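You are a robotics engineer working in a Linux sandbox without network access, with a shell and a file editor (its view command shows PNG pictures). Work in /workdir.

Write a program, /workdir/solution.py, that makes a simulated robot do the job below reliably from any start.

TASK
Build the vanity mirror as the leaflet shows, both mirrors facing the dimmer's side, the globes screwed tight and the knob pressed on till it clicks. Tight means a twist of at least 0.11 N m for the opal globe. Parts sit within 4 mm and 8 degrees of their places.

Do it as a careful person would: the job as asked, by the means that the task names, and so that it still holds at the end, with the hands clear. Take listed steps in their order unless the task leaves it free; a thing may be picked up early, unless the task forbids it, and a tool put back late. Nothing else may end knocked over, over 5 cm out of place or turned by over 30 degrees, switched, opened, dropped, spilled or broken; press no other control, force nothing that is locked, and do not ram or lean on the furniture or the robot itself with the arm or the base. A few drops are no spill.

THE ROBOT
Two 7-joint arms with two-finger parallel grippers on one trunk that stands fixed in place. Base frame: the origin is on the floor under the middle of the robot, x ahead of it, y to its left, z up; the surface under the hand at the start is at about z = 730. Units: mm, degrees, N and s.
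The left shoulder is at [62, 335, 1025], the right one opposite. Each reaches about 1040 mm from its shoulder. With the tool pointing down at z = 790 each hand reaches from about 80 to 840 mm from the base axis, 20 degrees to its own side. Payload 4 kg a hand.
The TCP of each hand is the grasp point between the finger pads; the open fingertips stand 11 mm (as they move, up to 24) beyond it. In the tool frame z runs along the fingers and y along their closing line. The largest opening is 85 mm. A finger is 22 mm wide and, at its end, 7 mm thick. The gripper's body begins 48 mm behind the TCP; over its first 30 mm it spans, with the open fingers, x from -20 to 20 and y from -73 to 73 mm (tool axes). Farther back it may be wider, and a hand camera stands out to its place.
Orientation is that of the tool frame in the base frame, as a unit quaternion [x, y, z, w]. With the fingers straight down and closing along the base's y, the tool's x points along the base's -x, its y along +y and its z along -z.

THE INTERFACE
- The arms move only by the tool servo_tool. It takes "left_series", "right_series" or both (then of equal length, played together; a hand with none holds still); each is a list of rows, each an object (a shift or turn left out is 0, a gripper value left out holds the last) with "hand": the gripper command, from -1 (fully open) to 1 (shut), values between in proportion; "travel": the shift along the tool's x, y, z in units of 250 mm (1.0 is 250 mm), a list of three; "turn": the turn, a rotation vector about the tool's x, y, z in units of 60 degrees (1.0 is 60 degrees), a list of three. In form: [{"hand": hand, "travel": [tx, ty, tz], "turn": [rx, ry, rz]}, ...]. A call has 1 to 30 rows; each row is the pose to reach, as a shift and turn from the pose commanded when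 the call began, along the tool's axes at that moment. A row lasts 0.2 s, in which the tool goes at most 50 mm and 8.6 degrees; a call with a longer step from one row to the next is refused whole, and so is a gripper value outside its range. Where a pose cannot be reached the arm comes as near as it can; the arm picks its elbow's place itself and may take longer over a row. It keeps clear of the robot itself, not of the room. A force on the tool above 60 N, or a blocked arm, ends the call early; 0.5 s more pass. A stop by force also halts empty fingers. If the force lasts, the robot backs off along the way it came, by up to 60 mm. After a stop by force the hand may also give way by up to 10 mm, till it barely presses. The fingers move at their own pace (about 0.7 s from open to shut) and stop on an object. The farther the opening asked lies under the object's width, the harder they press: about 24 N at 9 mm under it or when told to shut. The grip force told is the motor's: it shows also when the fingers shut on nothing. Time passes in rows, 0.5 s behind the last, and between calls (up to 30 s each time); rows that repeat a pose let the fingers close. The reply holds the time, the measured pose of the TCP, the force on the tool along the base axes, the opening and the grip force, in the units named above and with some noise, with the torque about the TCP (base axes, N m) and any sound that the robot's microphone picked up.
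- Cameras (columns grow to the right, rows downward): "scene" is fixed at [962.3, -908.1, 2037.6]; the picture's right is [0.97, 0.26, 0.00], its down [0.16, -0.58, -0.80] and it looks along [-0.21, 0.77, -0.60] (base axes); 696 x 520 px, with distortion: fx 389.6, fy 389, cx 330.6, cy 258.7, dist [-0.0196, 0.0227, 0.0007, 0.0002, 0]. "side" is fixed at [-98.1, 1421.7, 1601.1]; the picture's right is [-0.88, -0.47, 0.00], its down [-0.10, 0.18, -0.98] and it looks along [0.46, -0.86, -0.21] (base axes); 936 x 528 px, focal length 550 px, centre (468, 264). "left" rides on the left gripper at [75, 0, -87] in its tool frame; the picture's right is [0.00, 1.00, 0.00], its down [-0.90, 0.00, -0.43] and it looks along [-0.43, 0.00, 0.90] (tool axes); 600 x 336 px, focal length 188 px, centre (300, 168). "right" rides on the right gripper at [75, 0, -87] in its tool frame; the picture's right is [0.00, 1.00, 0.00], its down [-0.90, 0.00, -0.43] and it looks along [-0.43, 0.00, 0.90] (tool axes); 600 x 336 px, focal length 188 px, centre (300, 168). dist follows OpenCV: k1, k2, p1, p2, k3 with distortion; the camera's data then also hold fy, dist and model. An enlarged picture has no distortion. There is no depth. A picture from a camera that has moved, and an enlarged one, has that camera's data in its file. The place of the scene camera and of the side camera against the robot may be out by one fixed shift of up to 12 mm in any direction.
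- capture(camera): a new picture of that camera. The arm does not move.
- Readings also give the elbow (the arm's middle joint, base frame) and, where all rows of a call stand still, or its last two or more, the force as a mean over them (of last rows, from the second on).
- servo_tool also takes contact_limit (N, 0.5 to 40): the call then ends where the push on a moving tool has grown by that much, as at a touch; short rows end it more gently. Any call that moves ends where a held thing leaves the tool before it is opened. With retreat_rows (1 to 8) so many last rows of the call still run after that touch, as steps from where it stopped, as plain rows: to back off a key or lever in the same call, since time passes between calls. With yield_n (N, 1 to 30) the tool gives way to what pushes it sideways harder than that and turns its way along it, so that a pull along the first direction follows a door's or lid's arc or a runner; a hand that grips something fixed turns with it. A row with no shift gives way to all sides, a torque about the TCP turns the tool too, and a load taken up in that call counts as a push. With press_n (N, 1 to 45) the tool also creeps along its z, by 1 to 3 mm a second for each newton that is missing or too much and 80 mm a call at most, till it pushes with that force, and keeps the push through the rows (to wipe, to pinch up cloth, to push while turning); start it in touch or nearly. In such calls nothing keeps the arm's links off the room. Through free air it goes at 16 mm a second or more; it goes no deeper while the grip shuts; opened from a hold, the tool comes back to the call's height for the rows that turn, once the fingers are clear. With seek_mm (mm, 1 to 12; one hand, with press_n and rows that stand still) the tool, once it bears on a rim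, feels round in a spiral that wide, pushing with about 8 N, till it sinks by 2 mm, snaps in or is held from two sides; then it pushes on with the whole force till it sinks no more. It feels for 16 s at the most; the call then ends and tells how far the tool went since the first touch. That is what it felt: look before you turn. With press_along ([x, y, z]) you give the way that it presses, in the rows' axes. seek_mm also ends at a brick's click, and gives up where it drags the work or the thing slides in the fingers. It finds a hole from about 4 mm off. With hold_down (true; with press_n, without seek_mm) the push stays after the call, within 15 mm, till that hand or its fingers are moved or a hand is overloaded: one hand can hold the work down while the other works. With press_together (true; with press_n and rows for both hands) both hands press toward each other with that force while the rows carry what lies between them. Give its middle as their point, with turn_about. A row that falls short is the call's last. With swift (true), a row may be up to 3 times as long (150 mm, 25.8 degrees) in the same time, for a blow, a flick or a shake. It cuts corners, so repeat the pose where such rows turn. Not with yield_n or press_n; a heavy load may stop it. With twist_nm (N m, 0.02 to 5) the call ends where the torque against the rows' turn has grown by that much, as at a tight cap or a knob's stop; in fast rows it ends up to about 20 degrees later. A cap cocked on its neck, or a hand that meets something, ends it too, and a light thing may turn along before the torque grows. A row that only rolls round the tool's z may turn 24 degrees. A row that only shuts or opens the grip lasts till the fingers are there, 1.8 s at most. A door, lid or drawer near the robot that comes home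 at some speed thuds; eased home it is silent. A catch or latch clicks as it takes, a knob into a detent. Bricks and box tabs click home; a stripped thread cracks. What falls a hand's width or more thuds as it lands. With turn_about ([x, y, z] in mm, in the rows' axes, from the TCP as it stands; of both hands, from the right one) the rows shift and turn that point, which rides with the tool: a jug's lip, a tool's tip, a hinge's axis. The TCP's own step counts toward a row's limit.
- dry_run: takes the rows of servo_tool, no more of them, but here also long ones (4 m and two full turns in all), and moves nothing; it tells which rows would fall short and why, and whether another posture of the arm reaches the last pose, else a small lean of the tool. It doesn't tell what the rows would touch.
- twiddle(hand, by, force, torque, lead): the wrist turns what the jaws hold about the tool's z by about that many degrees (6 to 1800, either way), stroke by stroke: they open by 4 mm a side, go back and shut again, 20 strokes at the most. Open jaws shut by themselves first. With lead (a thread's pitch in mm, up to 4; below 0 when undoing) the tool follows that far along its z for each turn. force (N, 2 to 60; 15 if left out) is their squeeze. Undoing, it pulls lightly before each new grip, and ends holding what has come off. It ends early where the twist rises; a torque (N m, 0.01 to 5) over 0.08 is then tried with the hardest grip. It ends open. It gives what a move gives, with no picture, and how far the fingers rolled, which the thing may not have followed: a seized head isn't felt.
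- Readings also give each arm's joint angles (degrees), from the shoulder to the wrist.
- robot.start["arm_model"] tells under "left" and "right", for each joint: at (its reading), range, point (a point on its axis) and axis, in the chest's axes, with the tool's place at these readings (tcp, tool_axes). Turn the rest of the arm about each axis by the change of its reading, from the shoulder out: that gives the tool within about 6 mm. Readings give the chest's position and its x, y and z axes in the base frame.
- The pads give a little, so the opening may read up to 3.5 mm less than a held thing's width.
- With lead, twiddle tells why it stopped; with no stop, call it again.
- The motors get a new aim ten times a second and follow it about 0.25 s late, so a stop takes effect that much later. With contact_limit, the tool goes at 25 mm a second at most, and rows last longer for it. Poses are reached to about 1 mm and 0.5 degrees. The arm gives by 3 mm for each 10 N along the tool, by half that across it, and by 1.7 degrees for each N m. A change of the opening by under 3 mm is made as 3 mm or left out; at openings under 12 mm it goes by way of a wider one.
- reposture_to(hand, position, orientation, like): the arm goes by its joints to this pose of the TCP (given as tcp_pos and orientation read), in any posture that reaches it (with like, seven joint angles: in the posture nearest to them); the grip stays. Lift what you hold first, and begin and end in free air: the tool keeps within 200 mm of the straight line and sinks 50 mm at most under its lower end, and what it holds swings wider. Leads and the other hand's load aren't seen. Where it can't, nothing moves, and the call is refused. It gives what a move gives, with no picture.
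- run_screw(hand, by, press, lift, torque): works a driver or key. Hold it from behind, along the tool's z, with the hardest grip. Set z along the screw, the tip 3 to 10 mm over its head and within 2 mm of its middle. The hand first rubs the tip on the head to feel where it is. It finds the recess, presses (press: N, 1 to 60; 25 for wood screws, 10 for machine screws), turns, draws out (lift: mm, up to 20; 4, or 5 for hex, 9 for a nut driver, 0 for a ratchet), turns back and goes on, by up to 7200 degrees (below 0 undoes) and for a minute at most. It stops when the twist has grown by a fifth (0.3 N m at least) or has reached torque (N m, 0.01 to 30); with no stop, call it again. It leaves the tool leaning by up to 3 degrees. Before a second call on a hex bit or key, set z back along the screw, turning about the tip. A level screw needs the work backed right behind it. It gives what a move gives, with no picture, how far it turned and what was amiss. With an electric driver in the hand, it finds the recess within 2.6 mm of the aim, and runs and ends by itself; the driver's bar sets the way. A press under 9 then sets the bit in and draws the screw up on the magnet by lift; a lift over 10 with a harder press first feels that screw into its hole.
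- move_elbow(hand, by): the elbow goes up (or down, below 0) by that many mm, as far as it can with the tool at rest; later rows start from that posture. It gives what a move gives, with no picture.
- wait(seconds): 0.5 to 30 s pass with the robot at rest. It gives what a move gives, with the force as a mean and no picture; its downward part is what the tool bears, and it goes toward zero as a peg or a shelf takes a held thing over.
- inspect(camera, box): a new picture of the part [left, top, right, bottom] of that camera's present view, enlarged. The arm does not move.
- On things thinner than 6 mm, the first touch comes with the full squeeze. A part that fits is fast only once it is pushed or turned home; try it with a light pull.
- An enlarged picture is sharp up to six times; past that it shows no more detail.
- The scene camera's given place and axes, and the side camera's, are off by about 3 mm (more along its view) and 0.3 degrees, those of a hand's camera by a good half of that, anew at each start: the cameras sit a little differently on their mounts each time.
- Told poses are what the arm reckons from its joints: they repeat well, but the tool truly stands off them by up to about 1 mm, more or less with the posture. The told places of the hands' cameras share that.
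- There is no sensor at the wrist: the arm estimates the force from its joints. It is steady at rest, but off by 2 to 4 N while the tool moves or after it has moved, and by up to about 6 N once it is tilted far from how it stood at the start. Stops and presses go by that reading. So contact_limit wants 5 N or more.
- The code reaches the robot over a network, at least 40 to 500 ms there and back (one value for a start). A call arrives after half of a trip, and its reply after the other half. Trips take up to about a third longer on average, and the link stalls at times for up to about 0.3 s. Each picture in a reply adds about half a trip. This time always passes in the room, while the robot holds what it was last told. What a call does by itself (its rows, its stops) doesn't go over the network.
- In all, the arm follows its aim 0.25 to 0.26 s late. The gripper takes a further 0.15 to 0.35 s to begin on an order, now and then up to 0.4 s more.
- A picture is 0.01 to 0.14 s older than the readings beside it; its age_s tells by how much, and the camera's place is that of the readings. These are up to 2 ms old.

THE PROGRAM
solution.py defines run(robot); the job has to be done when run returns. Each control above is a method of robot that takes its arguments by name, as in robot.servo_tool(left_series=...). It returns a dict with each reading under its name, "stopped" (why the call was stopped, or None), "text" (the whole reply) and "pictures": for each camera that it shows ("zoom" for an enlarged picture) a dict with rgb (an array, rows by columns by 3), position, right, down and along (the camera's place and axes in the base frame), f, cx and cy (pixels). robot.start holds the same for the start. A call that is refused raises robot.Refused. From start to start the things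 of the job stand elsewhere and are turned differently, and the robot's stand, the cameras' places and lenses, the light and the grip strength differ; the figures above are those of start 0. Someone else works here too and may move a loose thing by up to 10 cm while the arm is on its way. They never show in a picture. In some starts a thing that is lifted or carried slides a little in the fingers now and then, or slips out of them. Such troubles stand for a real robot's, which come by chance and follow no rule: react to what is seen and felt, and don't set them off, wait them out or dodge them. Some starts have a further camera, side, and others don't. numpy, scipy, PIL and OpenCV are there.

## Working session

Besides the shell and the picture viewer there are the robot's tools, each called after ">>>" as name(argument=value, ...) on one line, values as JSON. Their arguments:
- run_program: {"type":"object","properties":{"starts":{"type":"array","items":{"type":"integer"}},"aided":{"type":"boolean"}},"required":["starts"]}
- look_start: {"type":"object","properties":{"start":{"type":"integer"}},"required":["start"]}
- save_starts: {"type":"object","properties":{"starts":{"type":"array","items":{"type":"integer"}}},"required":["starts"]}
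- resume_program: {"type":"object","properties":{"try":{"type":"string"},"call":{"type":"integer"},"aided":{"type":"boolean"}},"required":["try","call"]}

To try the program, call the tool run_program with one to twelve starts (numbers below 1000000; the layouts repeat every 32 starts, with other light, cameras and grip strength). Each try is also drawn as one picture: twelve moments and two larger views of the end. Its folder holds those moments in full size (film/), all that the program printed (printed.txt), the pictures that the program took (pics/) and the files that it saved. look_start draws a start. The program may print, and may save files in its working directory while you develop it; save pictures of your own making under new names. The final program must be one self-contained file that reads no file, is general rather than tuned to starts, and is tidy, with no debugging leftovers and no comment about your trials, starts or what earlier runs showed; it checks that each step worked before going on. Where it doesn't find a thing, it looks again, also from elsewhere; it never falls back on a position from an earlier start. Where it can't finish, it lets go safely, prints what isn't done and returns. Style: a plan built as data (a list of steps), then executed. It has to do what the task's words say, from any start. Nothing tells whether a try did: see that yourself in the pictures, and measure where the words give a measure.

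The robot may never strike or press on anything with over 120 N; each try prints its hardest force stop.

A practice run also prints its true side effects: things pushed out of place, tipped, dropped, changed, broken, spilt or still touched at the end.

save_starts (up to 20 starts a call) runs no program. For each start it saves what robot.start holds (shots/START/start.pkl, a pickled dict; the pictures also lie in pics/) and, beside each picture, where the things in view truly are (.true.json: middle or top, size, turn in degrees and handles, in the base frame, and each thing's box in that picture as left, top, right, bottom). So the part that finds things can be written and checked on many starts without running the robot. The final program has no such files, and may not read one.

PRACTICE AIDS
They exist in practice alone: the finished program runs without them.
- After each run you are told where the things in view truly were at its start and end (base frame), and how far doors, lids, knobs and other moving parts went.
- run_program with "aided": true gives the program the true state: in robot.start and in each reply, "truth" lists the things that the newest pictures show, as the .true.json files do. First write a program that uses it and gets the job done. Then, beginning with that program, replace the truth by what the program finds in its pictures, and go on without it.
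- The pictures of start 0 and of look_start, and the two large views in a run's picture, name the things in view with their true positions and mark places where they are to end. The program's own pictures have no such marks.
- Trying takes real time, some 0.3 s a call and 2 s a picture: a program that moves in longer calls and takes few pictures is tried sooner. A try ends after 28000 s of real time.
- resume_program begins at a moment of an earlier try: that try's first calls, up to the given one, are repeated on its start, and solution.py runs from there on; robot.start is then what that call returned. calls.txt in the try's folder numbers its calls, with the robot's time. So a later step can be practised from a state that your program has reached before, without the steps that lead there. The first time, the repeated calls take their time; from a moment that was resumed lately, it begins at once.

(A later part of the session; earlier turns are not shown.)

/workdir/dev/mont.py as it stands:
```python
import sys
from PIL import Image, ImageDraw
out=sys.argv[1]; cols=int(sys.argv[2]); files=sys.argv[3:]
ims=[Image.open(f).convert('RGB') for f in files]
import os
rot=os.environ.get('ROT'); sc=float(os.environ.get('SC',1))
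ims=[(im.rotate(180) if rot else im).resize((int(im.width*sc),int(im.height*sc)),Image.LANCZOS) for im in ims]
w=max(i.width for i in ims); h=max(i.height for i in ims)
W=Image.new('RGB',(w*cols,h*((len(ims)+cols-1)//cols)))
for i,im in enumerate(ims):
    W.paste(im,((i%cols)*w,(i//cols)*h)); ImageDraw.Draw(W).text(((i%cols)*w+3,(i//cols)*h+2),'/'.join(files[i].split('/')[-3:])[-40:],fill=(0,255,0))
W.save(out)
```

View /workdir/pics/m1.png

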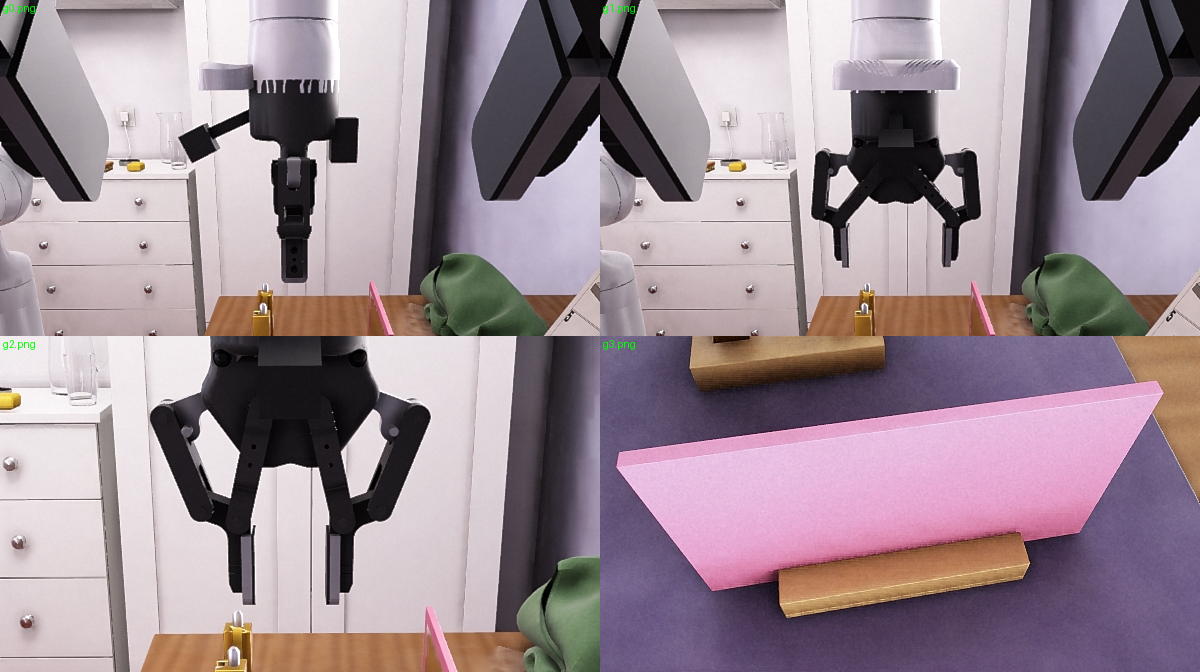

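```bash
cd /workdir; cat > dev/rect.py <<'E'
import pickle,sys,numpy as np,cv2
def rect(f,c,yaw,z,w,h,s):
    pic=pickle.load(open(f,'rb'))[0]
    X,Y=np.meshgrid((np.arange(w*s)+.5)/s-w/2,-((np.arange(h*s)+.5)/s-h/2))
    a=np.radians(yaw)
    P=np.stack([c[0]+X*np.cos(a)-Y*np.sin(a),c[1]+X*np.sin(a)+Y*np.cos(a),0*X+z],-1)-pic['position']
    d=P@pic['along']
    u=pic['cx']+pic['f']*(P@pic['right'])/d-.5; v=pic['cy']+pic['f']*(P@pic['down'])/d-.5
    return cv2.remap(pic['rgb'],u.astype('f4'),v.astype('f4'),cv2.INTER_CUBIC),X[0],Y[:,0]
def edges(prof,ax,thr=12):
    g=np.linalg.norm(np.gradient(cv2.GaussianBlur(prof.astype('f4')[:,None],(1,0),0,sigmaY=1.5)[:,0],axis=0),axis=-1)
    return [round(float(ax[i]),1) for i in range(1,len(g)-1) if g[i]>thr and g[i]>=g[i-1] and g[i]>g[i+1]]
def row(R,y,thr=8): im,X,Y=R; i=np.argmin(abs(Y-y)); return edges(im[i-3:i+4].mean(0),X,thr)
def col(R,x,thr=8): im,X,Y=R; i=np.argmin(abs(X-x)); return edges(im[:,i-3:i+4].mean(1),Y,thr)
E
cd runs/003_start0; PYTHONPATH=../../dev python3 - <<'E'
from rect import *
for f in ['a0','a1']:
    R=rect(f+'.pkl',[510,30],5,766,280,130,5)
    print(f,'y=25',row(R,25)); print('y=-28',row(R,-28)); print('y=0',row(R,0))
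    for x in [-102,-55,0,58,102]: print('x',x,col(R,x))
R=rect('a2.pkl',[410.5,301],-91,891,110,40,10); print('posts',row(R,0),row(R,7),row(R,-7)); 
for x in [-43,-38,-28,28,35,43]: print(x,col(R,x))
R=rect('a2.pkl',[410.5,301],-91,761,130,70,8); print('rest',row(R,0),row(R,20)); print(col(R,0),col(R,-25),col(R,25))
R=rect('b0.pkl',[684,-278],54,767,280,60,5); print('bar',row(R,0),row(R,2),row(R,15)); print(col(R,0),col(R,35))
R=rect('b6.pkl',[513,-220],-91,754,280,60,5); print('grest',row(R,0),row(R,15)); print(col(R,0),col(R,35))
R=rect('b7.pkl',[403,-248],-91,758,80,70,10); print('mrest',row(R,0)); print(col(R,0))
E
```

```text
Traceback (most recent call last):
  File "<stdin>", line 1, in <module>
  File "/workdir/dev/rect.py", line 1, in <module>
    import pickle,sys,numpy as np,cv2
ModuleNotFoundError: No module named 'cv2'
```

```bash
cd /workdir/runs/003_start0; echo $PYTHONPATH; export PYTHONPATH=$PYTHONPATH:/workdir/dev; python3 - <<'E'
from rect import *
for f in ['a0','a1']:
    R=rect(f+'.pkl',[510,30],5,766,280,130,5)
    print(f,'y=25',row(R,25)); print('y=-28',row(R,-28)); print('y=0',row(R,0))
    for x in [-102,-55,0,58,102]: print('x',x,col(R,x))
R=rect('a2.pkl',[410.5,301],-91,891,110,40,10); print('posts',row(R,0),row(R,7),row(R,-7)); 
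for x in [-43,-38,-28,28,35,43]: print(x,col(R,x))
R=rect('a2.pkl',[410.5,301],-91,761,130,70,8); print('rest',row(R,0),row(R,20)); print(col(R,0),col(R,-25),col(R,25))
R=rect('b0.pkl',[684,-278],54,767,280,60,5); print('bar',row(R,0),row(R,2),row(R,15)); print(col(R,0),col(R,35))
R=rect('b6.pkl',[513,-220],-91,754,280,60,5); print('grest',row(R,0),row(R,15)); print(col(R,0),col(R,35))
R=rect('b7.pkl',[403,-248],-91,758,80,70,10); print('mrest',row(R,0)); print(col(R,0))
E
```

```text
a0 y=25 [-130.5, -129.5, -108.7, -106.7, -89.3, 90.3, 104.3, 107.3, 109.7, 111.5, 130.9, 139.5]
y=-28 [-130.3, -129.5, -58.1, -49.9, 53.5, 58.3, 131.1, 134.1, 134.9]
y=0 [-130.5, -129.7, 131.1, 136.9, 137.7]
x -102 [56.1, 55.1, 33.1, 31.7, 30.5, 11.7, -55.1]
x -55 [56.3, 55.3, -25.5, -33.9, -54.9]
x 0 [56.5, 55.5, -54.5]
x 58 [56.9, 56.1, -28.3, -31.9, -32.9, -54.3]
x 102 [57.1, 56.1, 34.3, 32.9, 12.9, -33.9, -36.1, -54.1]
a1 y=25 [-130.9, -129.9, -110.1, -108.7, -89.3, 90.1, 105.1, 108.3, 110.9, 130.5, 131.5, 134.9, 135.7]
y=-28 [-135.1, -129.5, -58.5, -50.1, 53.3, 60.7, 130.7]
y=0 [-129.9, 129.5, 130.7, 132.3]
x -102 [54.3, 32.5, 29.7, 28.9, 27.3, 24.9, 10.7, -55.5, -62.9]
x -55 [55.7, 54.7, -25.9, -27.9, -35.1, -55.1]
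x 0 [54.7, -55.5]
x 58 [56.1, 55.1, -21.9, -22.9, -25.5, -32.1, -55.1]
x 102 [55.5, 33.1, 26.9, 12.9, 11.9, -32.5, -36.7, -54.7]
posts [-45.0, -44.6, -44.4, -43.4, -42.0, -37.6, -36.5, -35.8, -35.0, -33.4, -31.1, -30.8, -30.1, -29.4, -28.4, -27.8, -26.9, -25.2, -24.6, -24.4, -24.1, -23.6, -23.0, -22.5, -22.1, -17.8, -17.4, -14.8, -13.6, 13.5, 14.0, 25.2, 26.0, 26.7, 29.5, 31.5, 33.0, 38.2, 39.0, 41.0, 44.3, 45.0] [-45.0, -44.8, -44.4, -25.9, -25.2, -23.0, 21.2, 22.5, 25.3, 25.8, 26.2, 26.8, 44.3, 45.0] [-45.0, -44.2, -41.2, -25.6, -25.1, -14.5, -13.6, 13.7, 14.2, 15.2, 25.2, 26.0, 27.5, 31.5, 32.0, 34.5, 35.0, 35.8, 36.2, 36.7, 37.3, 37.8, 38.8, 40.5, 41.8, 44.5, 45.0]
-43 [8.9, 8.4, 8.1, 1.4, -2.8, -9.6, -9.9, -10.9]
-38 [8.9, 8.6, 8.2, 3.4, 0.9, -2.8, -3.1, -4.9, -7.9, -9.1, -10.2, -10.8, -11.1]
-28 [13.9, 9.2, 8.9, 8.6, 5.6, 3.1, 2.6, 1.6, -4.4, -6.1, -6.6, -8.4, -9.9, -10.6, -10.9]
28 [14.3, 13.9, 9.6, 9.2, 6.7, -9.9, -10.2, -10.6]
35 [14.1, 9.4, 5.8, 4.9, 2.9, 1.8, 0.6, -2.1, -4.8, -8.8, -9.1, -10.1]
43 [9.4, 8.8, -8.1, -8.9, -10.2]
rest [-60.9, -57.8, -52.9, -52.4, -51.8, -51.2, -50.4, -49.7, -49.2, -48.6, -47.7, -47.1, -46.4, -45.8, -44.9, -44.3, -43.8, -43.2, -42.2, -41.6, -41.1, -40.4, -39.4, -38.8, -36.8, -36.1, -34.9, -34.1, -33.4, -31.4, -24.8, -23.9, -23.2, 23.6, 24.3, 43.6, 44.7, 46.6, 52.6, 64.6] [-44.4, -42.9, 42.7, 43.6, 44.8]
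[29.3, 28.7, -30.6, -31.2] [29.9, 29.2, 10.9, 9.9, 8.9, 6.8, 3.1, 2.6, -8.3, -10.8, -11.9, -30.8, -31.4] [29.4, 28.8, 11.1, 10.1, 9.1, -10.2, -11.4, -30.4]
bar [-121.9, -112.9, -112.1, -108.9, -105.1, -94.9, -92.9, -91.3, -87.7, -84.3, -42.1, -39.5, -38.5, -37.1, -24.7, -23.7, -20.5, 26.1, 27.5, 28.9, 30.7, 45.1, 47.9, 48.9, 92.3, 96.5, 97.9, 99.7, 109.3, 113.9, 115.3, 116.9, 117.7, 125.3] [-139.5, -122.1, -112.1, -107.7, -103.9, -96.1, -93.9, -92.1, -88.5, -41.3, -40.5, -38.5, -37.5, -36.3, -25.7, -22.9, -21.5, -20.5, 26.9, 28.1, 29.7, 31.5, 43.9, 48.3, 92.7, 96.9, 98.7, 100.5, 108.7, 113.1, 116.3, 117.1, 125.3] [-137.7, -121.1, -120.1, -95.3, -63.1, 34.7, 67.1, 122.5, 125.1, 139.1]
[26.3, 15.1, -17.7] [15.3, 9.1, 8.3, 6.9, 5.1, -8.5, -9.7, -11.5, -12.5, -16.5, -17.3]
grest [-132.7, -115.7, -113.7, -99.7, -45.3, -43.9, -29.7, 25.7, 39.9, 95.9, 108.7, 110.1, 128.1, 139.1] [-132.9, 127.9]
[22.3, -17.9, -23.1, -25.3] [22.5, 8.5, 6.3, 5.1, -4.9, -17.5, -22.7, -24.7]
mrest [-31.1, -6.9, -5.9, 3.9, 28.8]
[32.5, 26.6, 6.1, 5.6, 5.4, 5.1, 4.6, 4.4, -3.5, -23.5, -24.8]
```

```bash
cd /workdir; cat > dev/exlib.py <<'E'
import numpy as np, pickle, time
from scipy.spatial.transform import Rotation as Rot
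from PIL import Image
A=np.array
def unit(v): v=np.asarray(v,float); return v/np.linalg.norm(v)
def Rz(a): return Rot.from_euler('z',a,degrees=True).as_matrix()
def down(yaw=0.,pitch=0.):
    return Rz(yaw)@Rot.from_euler('y',-pitch,degrees=True).as_matrix()@np.diag([-1.,1,-1])
def gcmd(w): return float(np.clip(1-w/42.6,-1,1))
class Bot:
    def __init__(s,r):
        s.r=r; s.last=r.start; s.grip={h:(gcmd(r.start[h+'_gripper_width']) if r.start[h+'_grasp_force']<5 else 1) for h in('left','right')}; s.cmd={h:s.pose(h) for h in s.grip}
    def pose(s,h):
        return A(s.last[h+'_tcp_pos'],float),Rot.from_quat(s.last[h+'_orientation']).as_matrix()
    def call(s,name,**k):
        rep=getattr(s.r,name)(**k)
        if 'left_tcp_pos' in rep: s.last=rep
        return rep
    def say(s,h,tag=''):
        r=s.last; std=('time_s','left_','right_','chest','stopped','text','pictures','truth','left joints','right joints')
        print(tag,'t',r['time_s'],r[h+'_tcp_pos'],'F',r[h+'_contact_force'],'T',r[h+'_wrist_torque'],'w',r[h+'_gripper_width'],r[h+'_grasp_force'],'stop',r['stopped'],{k:v for k,v in r.items() if not k.startswith(std)})
    def move(s,h,p=None,R=None,grip=None,step=45,ang=8,n=None,**k):
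        while True:
            p0,R0=s.cmd[h]
            p1=p0 if p is None else A(p,float); R1=R0 if R is None else R
            d=R0.T@(p1-p0); w=Rot.from_matrix(R0.T@R1).as_rotvec(degrees=True)
            m=n or max(1,int(np.ceil(max(np.linalg.norm(d)/step,np.linalg.norm(w)/ang))))
            if grip is not None: s.grip[h]=grip
            rows=[dict(hand=s.grip[h],travel=list(d*i/m/250),turn=list(w*i/m/60)) for i in range(1,min(m,30)+1)]
            rep=s.call('servo_tool',**{h+'_series':rows},**k)
            f=min(m,30)/m; s.cmd[h]=(p0+R0@d*f,R0@Rot.from_rotvec(w*f,degrees=True).as_matrix())
            if k or rep['stopped'] or np.linalg.norm(s.pose(h)[0]-s.cmd[h][0])>4:
                if not k: s.say(h,'SHORT')
                s.cmd[h]=s.pose(h); return rep
            if m<=30: return rep
    def rel(s,h,d,**k): return s.move(h,s.cmd[h][0]+A(d),**k)
    def yaw(s,h):
        R=s.cmd[h][1]; y=np.degrees(np.arctan2(R[1,1],R[0,1]))-90
        return (y+40)%360-40 if h=='left' else (y-40)%360-320
    def go(s,h,p,yaw,pitch=0,zs=1050,grip=None):
        yaw=(yaw+40)%360-40 if h=='left' else (yaw-40)%360-320
        c=s.cmd[h][0]; y0=s.yaw(h)
        if c[2]<zs-1: s.move(h,[c[0],c[1],zs])
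        top=A([p[0],p[1],max(zs,p[2])])
        if abs(yaw-y0)>150: s.move(h,(s.cmd[h][0]+top)/2,down((yaw+y0)/2))
        s.move(h,top,down(yaw,pitch),grip=grip); return s.move(h,p)
    def shot(s,cam,box=None,name=None):
        rep=s.r.capture(camera=cam) if box is None else s.r.inspect(camera=cam,box=box)
        pic=rep['pictures']['zoom' if box is not None else cam]; s.tr=rep.get('truth')
        if name:
            Image.fromarray(pic['rgb']).save(name+'.png'); pickle.dump((pic,rep.get('truth'),{k:v for k,v in s.last.items() if k not in('pictures','truth')}),open(name+'.pkl','wb'))
        return pic
    def truth(s,*names):
        seen=[]
        for cam in ('scene','side'):
            s.shot(cam)
            for t in s.tr if isinstance(s.tr,list) else s.tr['things']:
                e={k:v for k,v in t.items() if k not in('box','size','foot_top_z')}
                if any(n in t['name'] for n in names) and 'rest' not in t['name'] and e not in seen: seen.append(e); print('    ',*e.values())
def project(pic,P):
    d=A(P,float)-pic['position']; z=d@pic['along']
    return A([pic['cx']+pic['f']*(d@pic['right'])/z,pic['cy']+pic['f']*(d@pic['down'])/z]),z
def handcam(b,h):
    p,R=b.pose(h)
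    return dict(position=p+R@A([75,0,-87.]),right=R@A([0,1.,0]),down=R@unit([-.9026,0,-.4305]),along=R@unit([-.4305,0,.9026]),f=188.,cx=300.,cy=168.)
def zoom_on(b,h,P,width,name):
    uv,z=project(handcam(b,h),P); w=min(600,max(100,188*width/z)); hh=w*336/600
    x0=np.clip(uv[0]-w/2,0,600-w); y0=np.clip(uv[1]-hh/2,0,336-hh)
    return b.shot(h,[int(x0),int(y0),int(x0+w),int(y0+hh)],name)
def B(x,y,z): return A([510,30,0.])+Rz(5)@A([x,y,z])
E
cat > dev/ex1.py <<'E'
def run(robot):
    b=Bot(robot); h='left'
    b.move('right',[400,-450,1100])
    for i,(p,yaw,s,ty) in enumerate([((410,266),89,-100,275),((411,336),179,100,185+90)]):
        b.go(h,[*p,882],yaw,grip=gcmd(45)); b.move(h,grip=1); b.say(h,'grip')
        b.rel(h,[0,0,60]); b.say(h,'lift'); b.shot(h,[150,60,450,228],f'p{i}a')
        b.go(h,B(s,22,882+35),ty if i==0 else 95); b.shot(h,[200,90,400,202],f'p{i}b')
        b.truth('post')
        b.rel(h,[0,0,-30],step=3,contact_limit=6); b.say(h,'touch')
        b.move(h,n=5,press_n=12,seek_mm=4); b.say(h,'seek')
        b.move(h,n=10,press_n=30); b.say(h,'press')
        b.truth('post')
        b.move(h,grip=gcmd(45)); b.say(h,'open'); b.rel(h,[0,0,70]); b.shot(h,[150,60,450,228],f'p{i}c')
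        b.truth('post','base')
    b.go(h,[566,349,868],89,grip=gcmd(40)); b.move(h,grip=1); b.say(h,'grip panel')
    b.rel(h,[0,0,60]); b.shot(h,None,'q0'); b.truth('panel')
    b.go(h,B(0,22,891+127+8),185,zs=1070); b.shot(h,None,'q1'); b.truth('panel')
    b.rel(h,[0,0,-40],step=3,contact_limit=6); b.say(h,'touch')
    b.move(h,n=5,press_n=10,seek_mm=4); b.say(h,'seek'); b.truth('panel','post')
E
cat dev/exlib.py dev/ex1.py > solution.py
```

```text
(no output)
```

>>> run_program(starts=[0], aided=true)

```text
start 0: the program ran to its end; ended at 124 s after 63 calls; force stops 0; side effects: vanity glass is still touched; picture: runs/005_start0/film.png
truly, at the start (base frame, mm): vanity mirror base middle [510.0, 30.0, 756.0], turned 5.0 degrees; grooved post middle [411.0, 336.0, 822.0], turned -91.0 degrees; grooved post middle [410.0, 266.0, 822.0], turned 179.0 degrees; mirror panel middle [566.0, 349.0, 804.0], turned -91.0 degrees; light bar middle [684.0, -278.0, 751.0], turned 54.0 degrees; round magnifier middle [338.0, -305.0, 777.0], turned 100.0 degrees; opal globe middle [444.0, -284.0, 750.0], turned -165.0 degrees; opal globe middle [346.0, -89.0, 750.0], turned -143.0 degrees; opal globe middle [332.0, -172.0, 750.0], turned 169.0 degrees; opal globe middle [412.0, -360.0, 750.0], turned -67.0 degrees; dimmer knob middle [441.0, -105.0, 745.0], turned 76.0 degrees; oak magnifier rest middle [403.0, -248.0, 747.0], turned -91.0 degrees; purple work mat middle [492.0, 70.0, 733.0], turned -91.0 degrees; oak globe rest middle [513.0, -220.0, 745.0], turned -91.0 degrees; oak post rest middle [410.0, 301.0, 748.0], turned -91.0 degrees; vanity mirror leaflet middle [790.0, 69.0, 863.0], turned -89.0 degrees
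truly, at the end (base frame, mm): vanity mirror base middle [511.0, 30.0, 756.0], turned 5.0 degrees; grooved post middle [608.0, 61.0, 825.0], turned -174.0 degrees; grooved post middle [409.0, 43.0, 825.0], turned 6.0 degrees; mirror panel middle [508.0, 52.0, 842.0], turned 5.0 degrees; light bar middle [684.0, -278.0, 751.0], turned 54.0 degrees; round magnifier middle [338.0, -305.0, 777.0], turned 100.0 degrees; opal globe middle [444.0, -284.0, 750.0], turned -165.0 degrees; opal globe middle [346.0, -89.0, 750.0], turned -143.0 degrees; opal globe middle [332.0, -172.0, 750.0], turned 172.0 degrees; opal globe middle [411.0, -360.0, 750.0], turned -70.0 degrees; dimmer knob middle [441.0, -105.0, 745.0], turned 76.0 degrees; purple work mat middle [492.0, 70.0, 733.0], turned -91.0 degrees; vanity mirror leaflet middle [790.0, 69.0, 863.0], turned -89.0 degrees; oak post rest middle [410.0, 302.0, 748.0], turned -91.0 degrees; oak globe rest middle [513.0, -220.0, 745.0], turned -91.0 degrees; oak mirror rest middle [565.0, 349.0, 747.0], turned -91.0 degrees
1.0, 337.0, 822.0] -91.0 0
     grooved post [409.0, 42.0, 857.0] 5.0 0
touch t 22.4 [408.6, 43.3, 886.7] F [-0.2, 0.8, -2.5] T [-0.15, -0.09, 0.01] w 20.0 24.0 stop None {}
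seek t 39.6 [408.5, 42.8, 882.5] F [0.3, 0.9, 5.9] T [-0.3, -0.02, -0.06] w 20.0 23.9 stop None {'the left tool went since the first touch': [-0.4, -0.3, -2.3]}
press t 42.4 [409.3, 41.9, 861.1] F [-1.7, 0.4, 18.8] T [-0.11, 0.15, 0.18] w 20.0 23.6 stop None {}
     grooved post [411.0, 336.0, 822.0] -91.0 0
     grooved post [409.0, 42.0, 825.0] 6.0 0
open t 45.0 [409.0, 42.0, 861.3] F [0.4, -0.2, -0.8] T [-0.02, 0.03, 0.2] w 44.4 0.0 stop None {}
SHORT t 46.2 [408.4, 43.6, 920.6] F [0.9, 0.3, -2.2] T [-0.17, 0.08, 0.06] w 44.4 0.0 stop None {}
     vanity mirror base [511.0, 30.0, 756.0] 5.0 0
     grooved post [411.0, 336.0, 822.0] -91.0 0
     grooved post [409.0, 43.0, 825.0] 6.0 0
grip t 55.3 [410.7, 336.5, 882.9] F [-0.1, 0.3, 0.4] T [-0.07, -0.1, 0.07] w 20.0 23.4 stop None {}
lift t 56.4 [410.3, 336.4, 943.1] F [-0.5, 0.2, -2.6] T [-0.09, -0.11, 0.09] w 20.0 23.4 stop None {}
     grooved post [607.0, 62.0, 856.0] -175.0 1
     grooved post [409.0, 43.0, 825.0] 6.0 0
touch t 65.9 [608.1, 61.0, 886.8] F [0.9, 0.8, -1.1] T [-0.29, 0.04, 0.15] w 20.0 23.9 stop None {}
seek t 83.2 [608.0, 60.9, 884.0] F [-0.3, -0.4, 4.7] T [-0.27, -0.11, -0.09] w 20.0 24.1 stop None {'the left tool went since the first touch': [-0.5, 0.1, -2.2]}
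press t 85.9 [608.6, 60.4, 858.0] F [-2.3, -0.6, 17.0] T [0.1, 0.27, 0.06] w 20.0 23.5 stop None {}
     grooved post [609.0, 61.0, 825.0] -175.0 0
     grooved post [409.0, 43.0, 825.0] 6.0 0
open t 88.7 [608.3, 60.6, 858.2] F [0.8, -0.4, -0.3] T [0.03, 0.09, 0.02] w 44.4 0.0 stop None {}
SHORT t 89.8 [607.8, 62.6, 913.8] F [-0.7, 0.4, -1.7] T [-0.18, -0.15, -0.02] w 44.4 0.1 stop None {}
     vanity mirror base [511.0, 30.0, 756.0] 5.0 0
     grooved post [608.0, 61.0, 825.0] -175.0 0
     grooved post [409.0, 43.0, 825.0] 6.0 0
grip panel t 99.0 [566.1, 349.5, 868.4] F [0.7, 0.6, -0.8] T [-0.16, 0.1, 0.02] w 6.1 23.0 stop None {}
     mirror panel [566.0, 349.0, 864.0] -91.0 0
     mirror panel [509.0, 52.0, 963.0] 5.0 0
touch t 111.0 [508.0, 52.2, 986.5] F [-0.3, -0.1, -2.1] T [-0.1, -0.1, 0.05] w 6.1 23.9 stop None {}
seek t 123.7 [507.8, 52.1, 906.5] F [0.3, 0.9, -1.7] T [-0.17, -0.1, 0.06] w 6.1 22.9 stop None {}
     grooved post [608.0, 61.0, 825.0] -174.0 0
     grooved post [409.0, 43.0, 825.0] 6.0 0
     mirror panel [508.0, 52.0, 842.0] 5.0 0
```

```bash
cd /workdir; tail -4 runs/005_start0/calls.txt; cat > dev/ex1.py <<'E'
def run(robot):
    b=Bot(robot); h='left'
    b.rel(h,[0,0,-25],step=3,contact_limit=6); b.say(h,'touch'); b.truth('panel')
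    b.move(h,n=8,press_n=10); b.say(h,'press'); b.call('wait',seconds=1); b.say(h,'wait'); b.truth('panel')
    b.move(h,grip=gcmd(40)); b.say(h,'open'); b.rel(h,[0,0,70]); b.say(h,'up'); b.shot(h,None,'q2'); b.truth('panel','post')
    b.go(h,[400,450,1100],90)
    h='right'
    b.go(h,[684,-278,762],54-180,grip=gcmd(60)); b.move(h,grip=1); b.say(h,'grip bar')
    b.rel(h,[0,0,60]); b.shot(h,None,'r0'); b.truth('bar')
    b.go(h,B(0,22,906+26+5),5-180); b.shot(h,None,'r1'); b.truth('bar')
    zoom_on(b,'left',B(0,22,900),400,'r2')
    b.rel(h,[0,0,-25],step=2,contact_limit=6); b.say(h,'touch'); b.truth('bar')
    b.move(h,n=8,press_n=10); b.say(h,'press'); b.truth('bar')
    b.move(h,n=8,press_n=20); b.say(h,'press'); b.truth('bar')
    b.rel(h,[0,0,10],step=2,contact_limit=8); b.say(h,'pull'); b.truth('bar','post','base')
    b.move(h,n=8,press_n=10); b.say(h,'press'); b.truth('bar')
    b.move(h,grip=gcmd(60)); b.say(h,'open'); b.rel(h,[0,0,70]); b.say(h,'up'); b.shot(h,None,'r3'); b.truth('panel','post','bar')
E
cat dev/exlib.py dev/ex1.py > solution.py
```

```text
60 111.0 s servo_tool
61 123.7 s servo_tool
62 123.8 s capture
63 124.1 s capture
```

>>> resume_program(try="005_start0", call=61, aided=true)

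```text
start 0: the program ran to its end; ended at 177 s after 49 calls; force stops 0; side effects: none; picture: runs/006_start0/film.png
truly, at the start (base frame, mm): vanity mirror base middle [510.0, 30.0, 756.0], turned 5.0 degrees; grooved post middle [411.0, 336.0, 822.0], turned -91.0 degrees; grooved post middle [410.0, 266.0, 822.0], turned 179.0 degrees; mirror panel middle [566.0, 349.0, 804.0], turned -91.0 degrees; light bar middle [684.0, -278.0, 751.0], turned 54.0 degrees; round magnifier middle [338.0, -305.0, 777.0], turned 100.0 degrees; opal globe middle [444.0, -284.0, 750.0], turned -165.0 degrees; opal globe middle [346.0, -89.0, 750.0], turned -143.0 degrees; opal globe middle [332.0, -172.0, 750.0], turned 169.0 degrees; opal globe middle [412.0, -360.0, 750.0], turned -67.0 degrees; dimmer knob middle [441.0, -105.0, 745.0], turned 76.0 degrees; oak magnifier rest middle [403.0, -248.0, 747.0], turned -91.0 degrees; purple work mat middle [492.0, 70.0, 733.0], turned -91.0 degrees; oak globe rest middle [513.0, -220.0, 745.0], turned -91.0 degrees; oak post rest middle [410.0, 301.0, 748.0], turned -91.0 degrees; vanity mirror leaflet middle [790.0, 69.0, 863.0], turned -89.0 degrees
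truly, at the end (base frame, mm): vanity mirror base middle [511.0, 30.0, 756.0], turned 5.0 degrees; grooved post middle [609.0, 61.0, 825.0], turned -174.0 degrees; grooved post middle [409.0, 43.0, 825.0], turned 6.0 degrees; mirror panel middle [509.0, 52.0, 829.0], turned 5.0 degrees; light bar middle [510.0, 52.0, 910.0], turned 5.0 degrees; round magnifier middle [338.0, -305.0, 777.0], turned 100.0 degrees; opal globe middle [444.0, -284.0, 750.0], turned -165.0 degrees; opal globe middle [346.0, -89.0, 750.0], turned -143.0 degrees; opal globe middle [332.0, -172.0, 750.0], turned 172.0 degrees; opal globe middle [411.0, -360.0, 750.0], turned -69.0 degrees; dimmer knob middle [441.0, -105.0, 745.0], turned 76.0 degrees; purple work mat middle [492.0, 70.0, 733.0], turned -91.0 degrees; vanity mirror leaflet middle [790.0, 69.0, 863.0], turned -89.0 degrees; oak post rest middle [410.0, 301.0, 748.0], turned -91.0 degrees; oak globe rest middle [513.0, -220.0, 745.0], turned -91.0 degrees; oak mirror rest middle [565.0, 349.0, 747.0], turned -91.0 degrees
, as far along as the tool got {}
     mirror panel [508.0, 52.0, 829.0] 5.0 0
press t 128.6 [508.2, 52.0, 893.5] F [-1.7, 1.5, 7.9] T [-0.16, 0.1, 0.05] w 6.1 23.3 stop None {}
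wait t 130.2 [508.3, 52.0, 893.5] F [-1.7, 1.4, 7.7] T [-0.16, 0.06, 0.02] w 6.1 23.5 stop None {}
     mirror panel [508.0, 52.0, 829.0] 5.0 0
open t 133.1 [508.2, 52.0, 893.6] F [-0.2, 1.0, -0.2] T [-0.19, 0.03, -0.01] w 40.0 0.0 stop None {}
SHORT t 135.0 [508.2, 52.4, 956.6] F [-0.7, 0.5, -1.0] T [-0.12, -0.27, -0.01] w 40.0 0.0 stop None {}
up t 135.0 [508.2, 52.4, 956.6] F [-0.7, 0.5, -1.0] T [-0.12, -0.27, -0.01] w 40.0 0.0 stop None {}
     grooved post [608.0, 61.0, 825.0] -174.0 0
     grooved post [409.0, 43.0, 825.0] 6.0 0
     mirror panel [508.0, 52.0, 829.0] 5.0 0
grip bar t 149.7 [683.9, -278.6, 761.4] F [0.6, -0.2, -3.6] T [0.08, 0.11, 0.07] w 34.5 23.1 stop None {}
     light bar [685.0, -278.0, 811.0] 54.0 3
     light bar [509.0, 51.0, 925.0] 5.0 3
     light bar [509.0, 51.0, 926.0] 5.0 3
touch t 161.8 [508.2, 52.1, 920.8] F [-1.1, -1.9, -0.7] T [0.24, -0.14, 0.09] w 33.9 24.0 stop stopped in row 12 (right hand): the force on the tool changed by as much as was asked; the commanded pose now lies on the row's line, as far along as the tool got {}
     light bar [509.0, 52.0, 910.0] 5.0 1
press t 164.6 [508.7, 52.6, 920.7] F [-2.3, -2.9, 7.6] T [0.13, -0.07, 0.11] w 33.9 23.4 stop None {}
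     light bar [510.0, 52.0, 910.0] 5.0 1
press t 167.5 [509.2, 53.2, 920.2] F [-3.3, -2.8, 18.3] T [-0.06, -0.11, 0.1] w 33.9 23.7 stop None {}
     light bar [510.0, 53.0, 910.0] 5.0 0
pull t 169.7 [509.0, 52.8, 920.2] F [-1.6, -1.0, 4.1] T [0.16, -0.36, 0.09] w 33.9 23.8 stop None {}
     vanity mirror base [511.0, 30.0, 756.0] 5.0 0
     grooved post [609.0, 61.0, 825.0] -174.0 0
     grooved post [409.0, 43.0, 825.0] 6.0 0
     light bar [510.0, 53.0, 910.0] 5.0 0
press t 172.5 [509.1, 52.7, 920.2] F [-1.9, -1.5, 8.4] T [0.09, -0.23, 0.05] w 33.9 23.3 stop None {}
     light bar [510.0, 53.0, 910.0] 5.0 0
open t 175.3 [509.0, 52.7, 920.2] F [-1.0, -0.8, -1.6] T [0.16, -0.17, 0.05] w 59.7 0.1 stop None {}
SHORT t 176.4 [508.9, 51.8, 983.3] F [1.3, 0.2, -1.5] T [-0.07, 0.24, 0.15] w 59.7 0.1 stop None {}
up t 176.4 [508.9, 51.8, 983.3] F [1.3, 0.2, -1.5] T [-0.07, 0.24, 0.15] w 59.7 0.1 stop None {}
     grooved post [609.0, 61.0, 825.0] -174.0 0
     grooved post [409.0, 43.0, 825.0] 6.0 0
     mirror panel [509.0, 52.0, 829.0] 5.0 0
     light bar [510.0, 52.0, 910.0] 5.0 0
```

```bash
cd /workdir; tail -3 runs/006_start0/calls.txt; cat >> dev/exlib.py <<'E'
import cv2
def back(pic,uv,z):
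    d=pic['along']+pic['right']*(uv[0]+.5-pic['cx'])/pic['f']+pic['down']*(uv[1]+.5-pic['cy'])/pic['f']
    return pic['position']+d*(z-pic['position'][2])/d[2]
def quick_globe(b,h,P,name):
    pic=zoom_on(b,h,P,100,name); m=(pic['rgb'].min(2)>150).astype('u1')
    n,lab=cv2.connectedComponents(m); uv=project(pic,P)[0].astype(int); m=(lab==lab[uv[1],uv[0]]).astype('u1')
    d=cv2.distanceTransform(m,cv2.DIST_L2,5); y,x=np.unravel_index(d.argmax(),d.shape)
    ys,xs=np.nonzero(m); far=np.hypot(xs-x,ys-y)>d.max()*1.15
    c=back(pic,(x,y),753); e=back(pic,(xs[far].mean(),ys[far].mean()),745)
    return c,np.degrees(np.arctan2(*(c-e)[1::-1]))
E
cat > dev/ex1.py <<'E'
def run(robot):
    b=Bot(robot); h='right'
    b.go(h,[500,-284,860],0,zs=1020); c,phi=quick_globe(b,h,[444,-284,752],'s0'); print(c,phi)
    al=35; R=down(phi,-al); c[:2]=A([444,-284])+7.6*A([np.cos(np.radians(phi)),np.sin(np.radians(phi))])
    p=c-R[:,2]*12
    b.go(h,p-R[:,2]*60,phi,-al,zs=900,grip=gcmd(50)); b.move(h,p,step=15); b.move(h,grip=1); b.say(h,'grip')
    b.rel(h,[0,0,60]); b.shot(h,[200,100,400,212],'s1'); b.truth('globe')
    R=down(95,71-al); c=B(-105,22,926+34+4)+A([1,0,0])
    b.go(h,c-R[:,2]*12,95,71-al,zs=1020); b.shot(h,[200,100,400,212],'s2'); b.truth('globe')
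    b.rel(h,[0,0,-25],step=2,contact_limit=6); b.say(h,'touch'); b.shot(h,[200,100,400,212],'s3'); b.truth('globe')
    b.move(h,grip=gcmd(50)); b.shot(h,[200,100,400,212],'s4'); b.truth('globe')
    b.move(h,b.cmd[h][0]-R[:,2]*60)
    c=B(-105,22,953+8)+A([1,0,0])
    b.go(h,c+A([0,0,50]),-85,zs=1020); zoom_on(b,h,c,120,'s5'); b.move(h,c); b.truth('globe')
    for i in range(3):
        b.call('twiddle',hand=h,by=720,lead=2,torque=0.14,force=15); b.say(h,'tw'); b.truth('globe'); b.shot(h,[200,100,400,212],f's6{i}')
        if i==0: print(b.last['text'])
E
sed -i "s/if any(n in t\['name'\] for n in names) and/if any(n in t['name'] for n in names) and not(t['name']=='opal globe' and t['centre'][2]<760) and/" dev/exlib.py
cat dev/exlib.py dev/ex1.py > solution.py
```

```text
108 176.6 s capture
109 177.0 s capture
110 177.3 s capture
```

>>> resume_program(try="006_start0", call=107, aided=true)

```text
start 0: the program ran to its end; ended at 332 s after 50 calls; force stops 0; side effects: none; picture: runs/007_start0/film.png
truly, at the start (base frame, mm): vanity mirror base middle [510.0, 30.0, 756.0], turned 5.0 degrees; grooved post middle [411.0, 336.0, 822.0], turned -91.0 degrees; grooved post middle [410.0, 266.0, 822.0], turned 179.0 degrees; mirror panel middle [566.0, 349.0, 804.0], turned -91.0 degrees; light bar middle [684.0, -278.0, 751.0], turned 54.0 degrees; round magnifier middle [338.0, -305.0, 777.0], turned 100.0 degrees; opal globe middle [444.0, -284.0, 750.0], turned -165.0 degrees; opal globe middle [346.0, -89.0, 750.0], turned -143.0 degrees; opal globe middle [332.0, -172.0, 750.0], turned 169.0 degrees; opal globe middle [412.0, -360.0, 750.0], turned -67.0 degrees; dimmer knob middle [441.0, -105.0, 745.0], turned 76.0 degrees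; oak magnifier rest middle [403.0, -248.0, 747.0], turned -91.0 degrees; purple work mat middle [492.0, 70.0, 733.0], turned -91.0 degrees; oak globe rest middle [513.0, -220.0, 745.0], turned -91.0 degrees; oak post rest middle [410.0, 301.0, 748.0], turned -91.0 degrees; vanity mirror leaflet middle [790.0, 69.0, 863.0], turned -89.0 degrees
truly, at the end (base frame, mm): vanity mirror base middle [511.0, 30.0, 756.0], turned 5.0 degrees; grooved post middle [609.0, 61.0, 825.0], turned -175.0 degrees; grooved post middle [409.0, 43.0, 825.0], turned 5.0 degrees; mirror panel middle [509.0, 52.0, 829.0], turned 5.0 degrees; light bar middle [508.0, 52.0, 910.0], turned 5.0 degrees; round magnifier middle [338.0, -305.0, 777.0], turned 100.0 degrees; opal globe middle [404.0, 42.0, 941.0], turned 34.0 degrees; opal globe middle [346.0, -89.0, 750.0], turned -143.0 degrees; opal globe middle [332.0, -172.0, 750.0], turned 172.0 degrees; opal globe middle [411.0, -360.0, 750.0], turned -70.0 degrees; dimmer knob middle [441.0, -105.0, 745.0], turned 76.0 degrees; purple work mat middle [492.0, 70.0, 733.0], turned -91.0 degrees; oak post rest middle [410.0, 301.0, 748.0], turned -91.0 degrees; oak globe rest middle [513.0, -220.0, 745.0], turned -91.0 degrees; oak magnifier rest middle [403.0, -247.0, 747.0], turned -90.0 degrees; oak mirror rest middle [565.0, 349.0, 747.0], turned -91.0 degrees
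[ 446.29297674 -288.96098491  753.        ] -88.8398401047322
grip t 193.8 [444.3, -298.8, 763.0] F [0.0, 1.6, -2.4] T [0.01, 0.02, 0.08] w 35.1 23.6 stop None {}
     opal globe [443.0, -283.0, 810.0] -166.0 71
     opal globe [405.0, 42.0, 955.0] 34.0 3
touch t 207.8 [405.5, 36.1, 965.9] F [-0.8, -0.3, -0.2] T [-0.03, 0.19, -0.02] w 35.7 24.0 stop stopped in row 7 (right hand): the force on the tool changed by as much as was asked; the commanded pose now lies on the row's line, as far along as the tool got {}
     opal globe [404.0, 43.0, 947.0] 34.0 1
     opal globe [405.0, 43.0, 947.0] 34.0 0
     opal globe [405.0, 43.0, 947.0] 34.0 0
tw t 275.1 [403.0, 42.3, 957.8] F [0.3, 0.0, -2.4] T [-0.03, 0.03, -0.04] w 51.9 0.1 stop None {'fingers rolled': 720.0, 'strokes': 5}
     opal globe [404.0, 42.0, 943.0] 35.0 0
time_s: 275.1
left_tcp_pos: [400.3, 449.8, 1099.9]
left_orientation: [0.708, -0.706, 0.0, 0.001]
left_contact_force: [0.2, 0.2, -0.7]
left_mean force: [0.11, 0.28, -0.74]
left_wrist_torque: [-0.09, -0.09, 0.0]
left_gripper_width: 40.0
left_grasp_force: 0.0
left_joint angles: [-55.8, 10.2, -43.5, 88.3, 6.9, 84.5, 102.0]
left_elbow: [93.1, 392.0, 1440.0]
right_tcp_pos: [403.0, 42.3, 957.8]
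right_orientation: [0.741, -0.671, 0.004, -0.003]
right_contact_force: [0.3, 0.0, -2.4]
right_mean force: [0.35, 0.06, -2.23]
right_wrist_torque: [-0.03, 0.03, -0.04]
right_gripper_width: 51.9
right_grasp_force: 0.1
right_joint angles: [64.4, 32.0, 27.8, 82.5, -15.0, 68.9, -119.1]
right_elbow: [163.0, -129.0, 1380.2]
chest position: [-0.0, 0.2, 1024.7]
chest axes: [[1.0, 0.0, 0.0], [0.0, 1.0, 0.0], [0.0, 0.0, 1.0]]
fingers rolled: 720.0
strokes: 5
tw t 318.0 [402.8, 42.2, 956.3] F [-1.3, -0.2, -2.1] T [-0.01, -0.13, -0.05] w 51.9 0.1 stop the twist at the wrist rose to the torque asked for {'fingers rolled': 341.0, 'strokes': 4}
     opal globe [404.0, 41.0, 941.0] 37.0 0
tw t 331.2 [403.1, 42.6, 956.7] F [0.6, -0.2, -2.3] T [-0.05, 0.12, 0.08] w 50.8 0.0 stop the twist at the wrist rose to the torque asked for {'fingers rolled': 2.0, 'strokes': 2}
     opal globe [404.0, 42.0, 941.0] 34.0 0
```

```bash
cd /workdir/runs; ROT=1 SC=0.8 python3 ../dev/mont.py ../pics/m1.png 3 005_start0/p0a.png 005_start0/p0b.png 005_start0/p1c.png 005_start0/q1.png 006_start0/r1.png 006_start0/r2.png 007_start0/s0.png 007_start0/s2.png 007_start0/s4.png 007_start0/s5.png 007_start0/s60.png 007_start0/s62.png; tail -3 007_start0/calls.txt
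```

```text
155 331.4 s capture
156 331.6 s capture
157 331.9 s inspect
```

View /workdir/pics/m1.png

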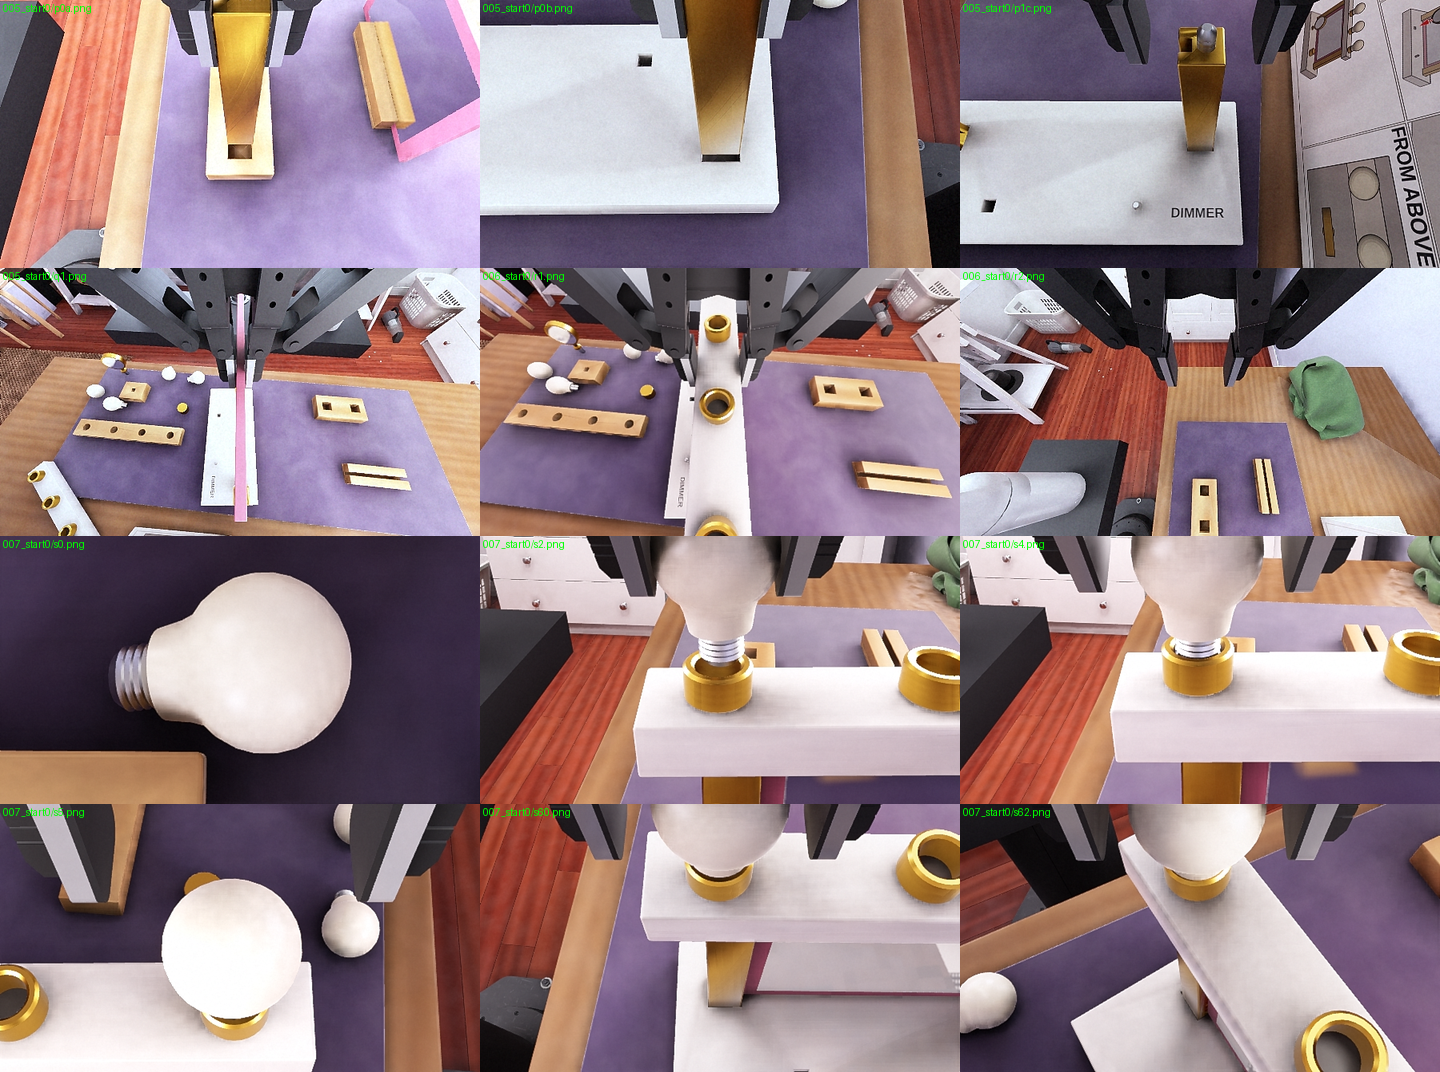

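```bash
cd /workdir; cat > dev/ex1.py <<'E'
def run(robot):
    b=Bot(robot); h='right'
    for tq in [.17,.2,.25]:
        b.call('twiddle',hand=h,by=180,lead=2,torque=tq,force=15); b.say(h,f'tw{tq}'); b.truth('globe')
    b.cmd[h]=b.pose(h); b.grip[h]=gcmd(52); b.rel(h,[0,0,70])
    b.move(h,R=down(-85)) if abs(b.yaw(h)+85)<170 else None
    R=down(-170,25); c=A([338,-305,792.]); p=c-R[:,2]*5
    b.go(h,p-R[:,2]*70,-170,25,zs=1030,grip=gcmd(75)); b.shot(h,[150,60,450,228],'t0'); b.move(h,p,step=15); b.move(h,grip=1); b.say(h,'grip')
    b.rel(h,[0,0,60]); b.shot(h,[200,100,400,212],'t1'); b.truth('magn')
    R=down(95,25); c=B(-55,-30,766+56+5)+A([1,0,0]); p=c-R[:,2]*5
    b.go(h,p-R[:,2]*100,95,25,zs=1030); b.move(h,p,step=20); b.shot(h,[200,100,400,212],'t2'); b.truth('magn')
    b.rel(h,[0,0,-25],step=2,contact_limit=6); b.say(h,'touch'); b.shot(h,[200,100,400,212],'t3'); b.truth('magn')
    b.move(h,n=8,press_n=12,press_along=list(R.T@A([0,0,-1.]))); b.say(h,'press'); b.truth('magn')
    b.move(h,grip=gcmd(70)); b.move(h,b.cmd[h][0]-R[:,2]*100); b.shot(h,[150,60,450,228],'t4'); b.truth('magn')
    R=down(-20,25); c=A([441,-105,748.]); p=c-R[:,2]*20
    b.go(h,p-R[:,2]*70,-20,25,zs=1030,grip=gcmd(45)); b.shot(h,[150,60,450,228],'t5'); b.move(h,p,step=15); b.move(h,grip=1); b.say(h,'grip')
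    b.rel(h,[0,0,60]); b.truth('knob')
    R=down(95,25); c=B(55,-30,777+12+4)+A([1,0,0]); p=c-R[:,2]*20
    b.go(h,p-R[:,2]*100,95,25,zs=1030); b.move(h,p,step=20); b.shot(h,[200,100,400,212],'t6'); b.truth('knob')
    b.rel(h,[0,0,-25],step=2,contact_limit=5); b.say(h,'touch'); b.shot(h,[200,100,400,212],'t7'); b.truth('knob')
    for f in (8,12,18,25):
        b.move(h,n=8,press_n=f,press_along=list(R.T@A([0,0,-1.]))); b.say(h,'press'); b.truth('knob')
    b.move(h,grip=gcmd(45)); b.move(h,b.cmd[h][0]-R[:,2]*60); b.shot(h,[200,100,400,212],'t8'); b.truth('knob','base')
E
cat dev/exlib.py dev/ex1.py > solution.py
```

```text
(no output)
```

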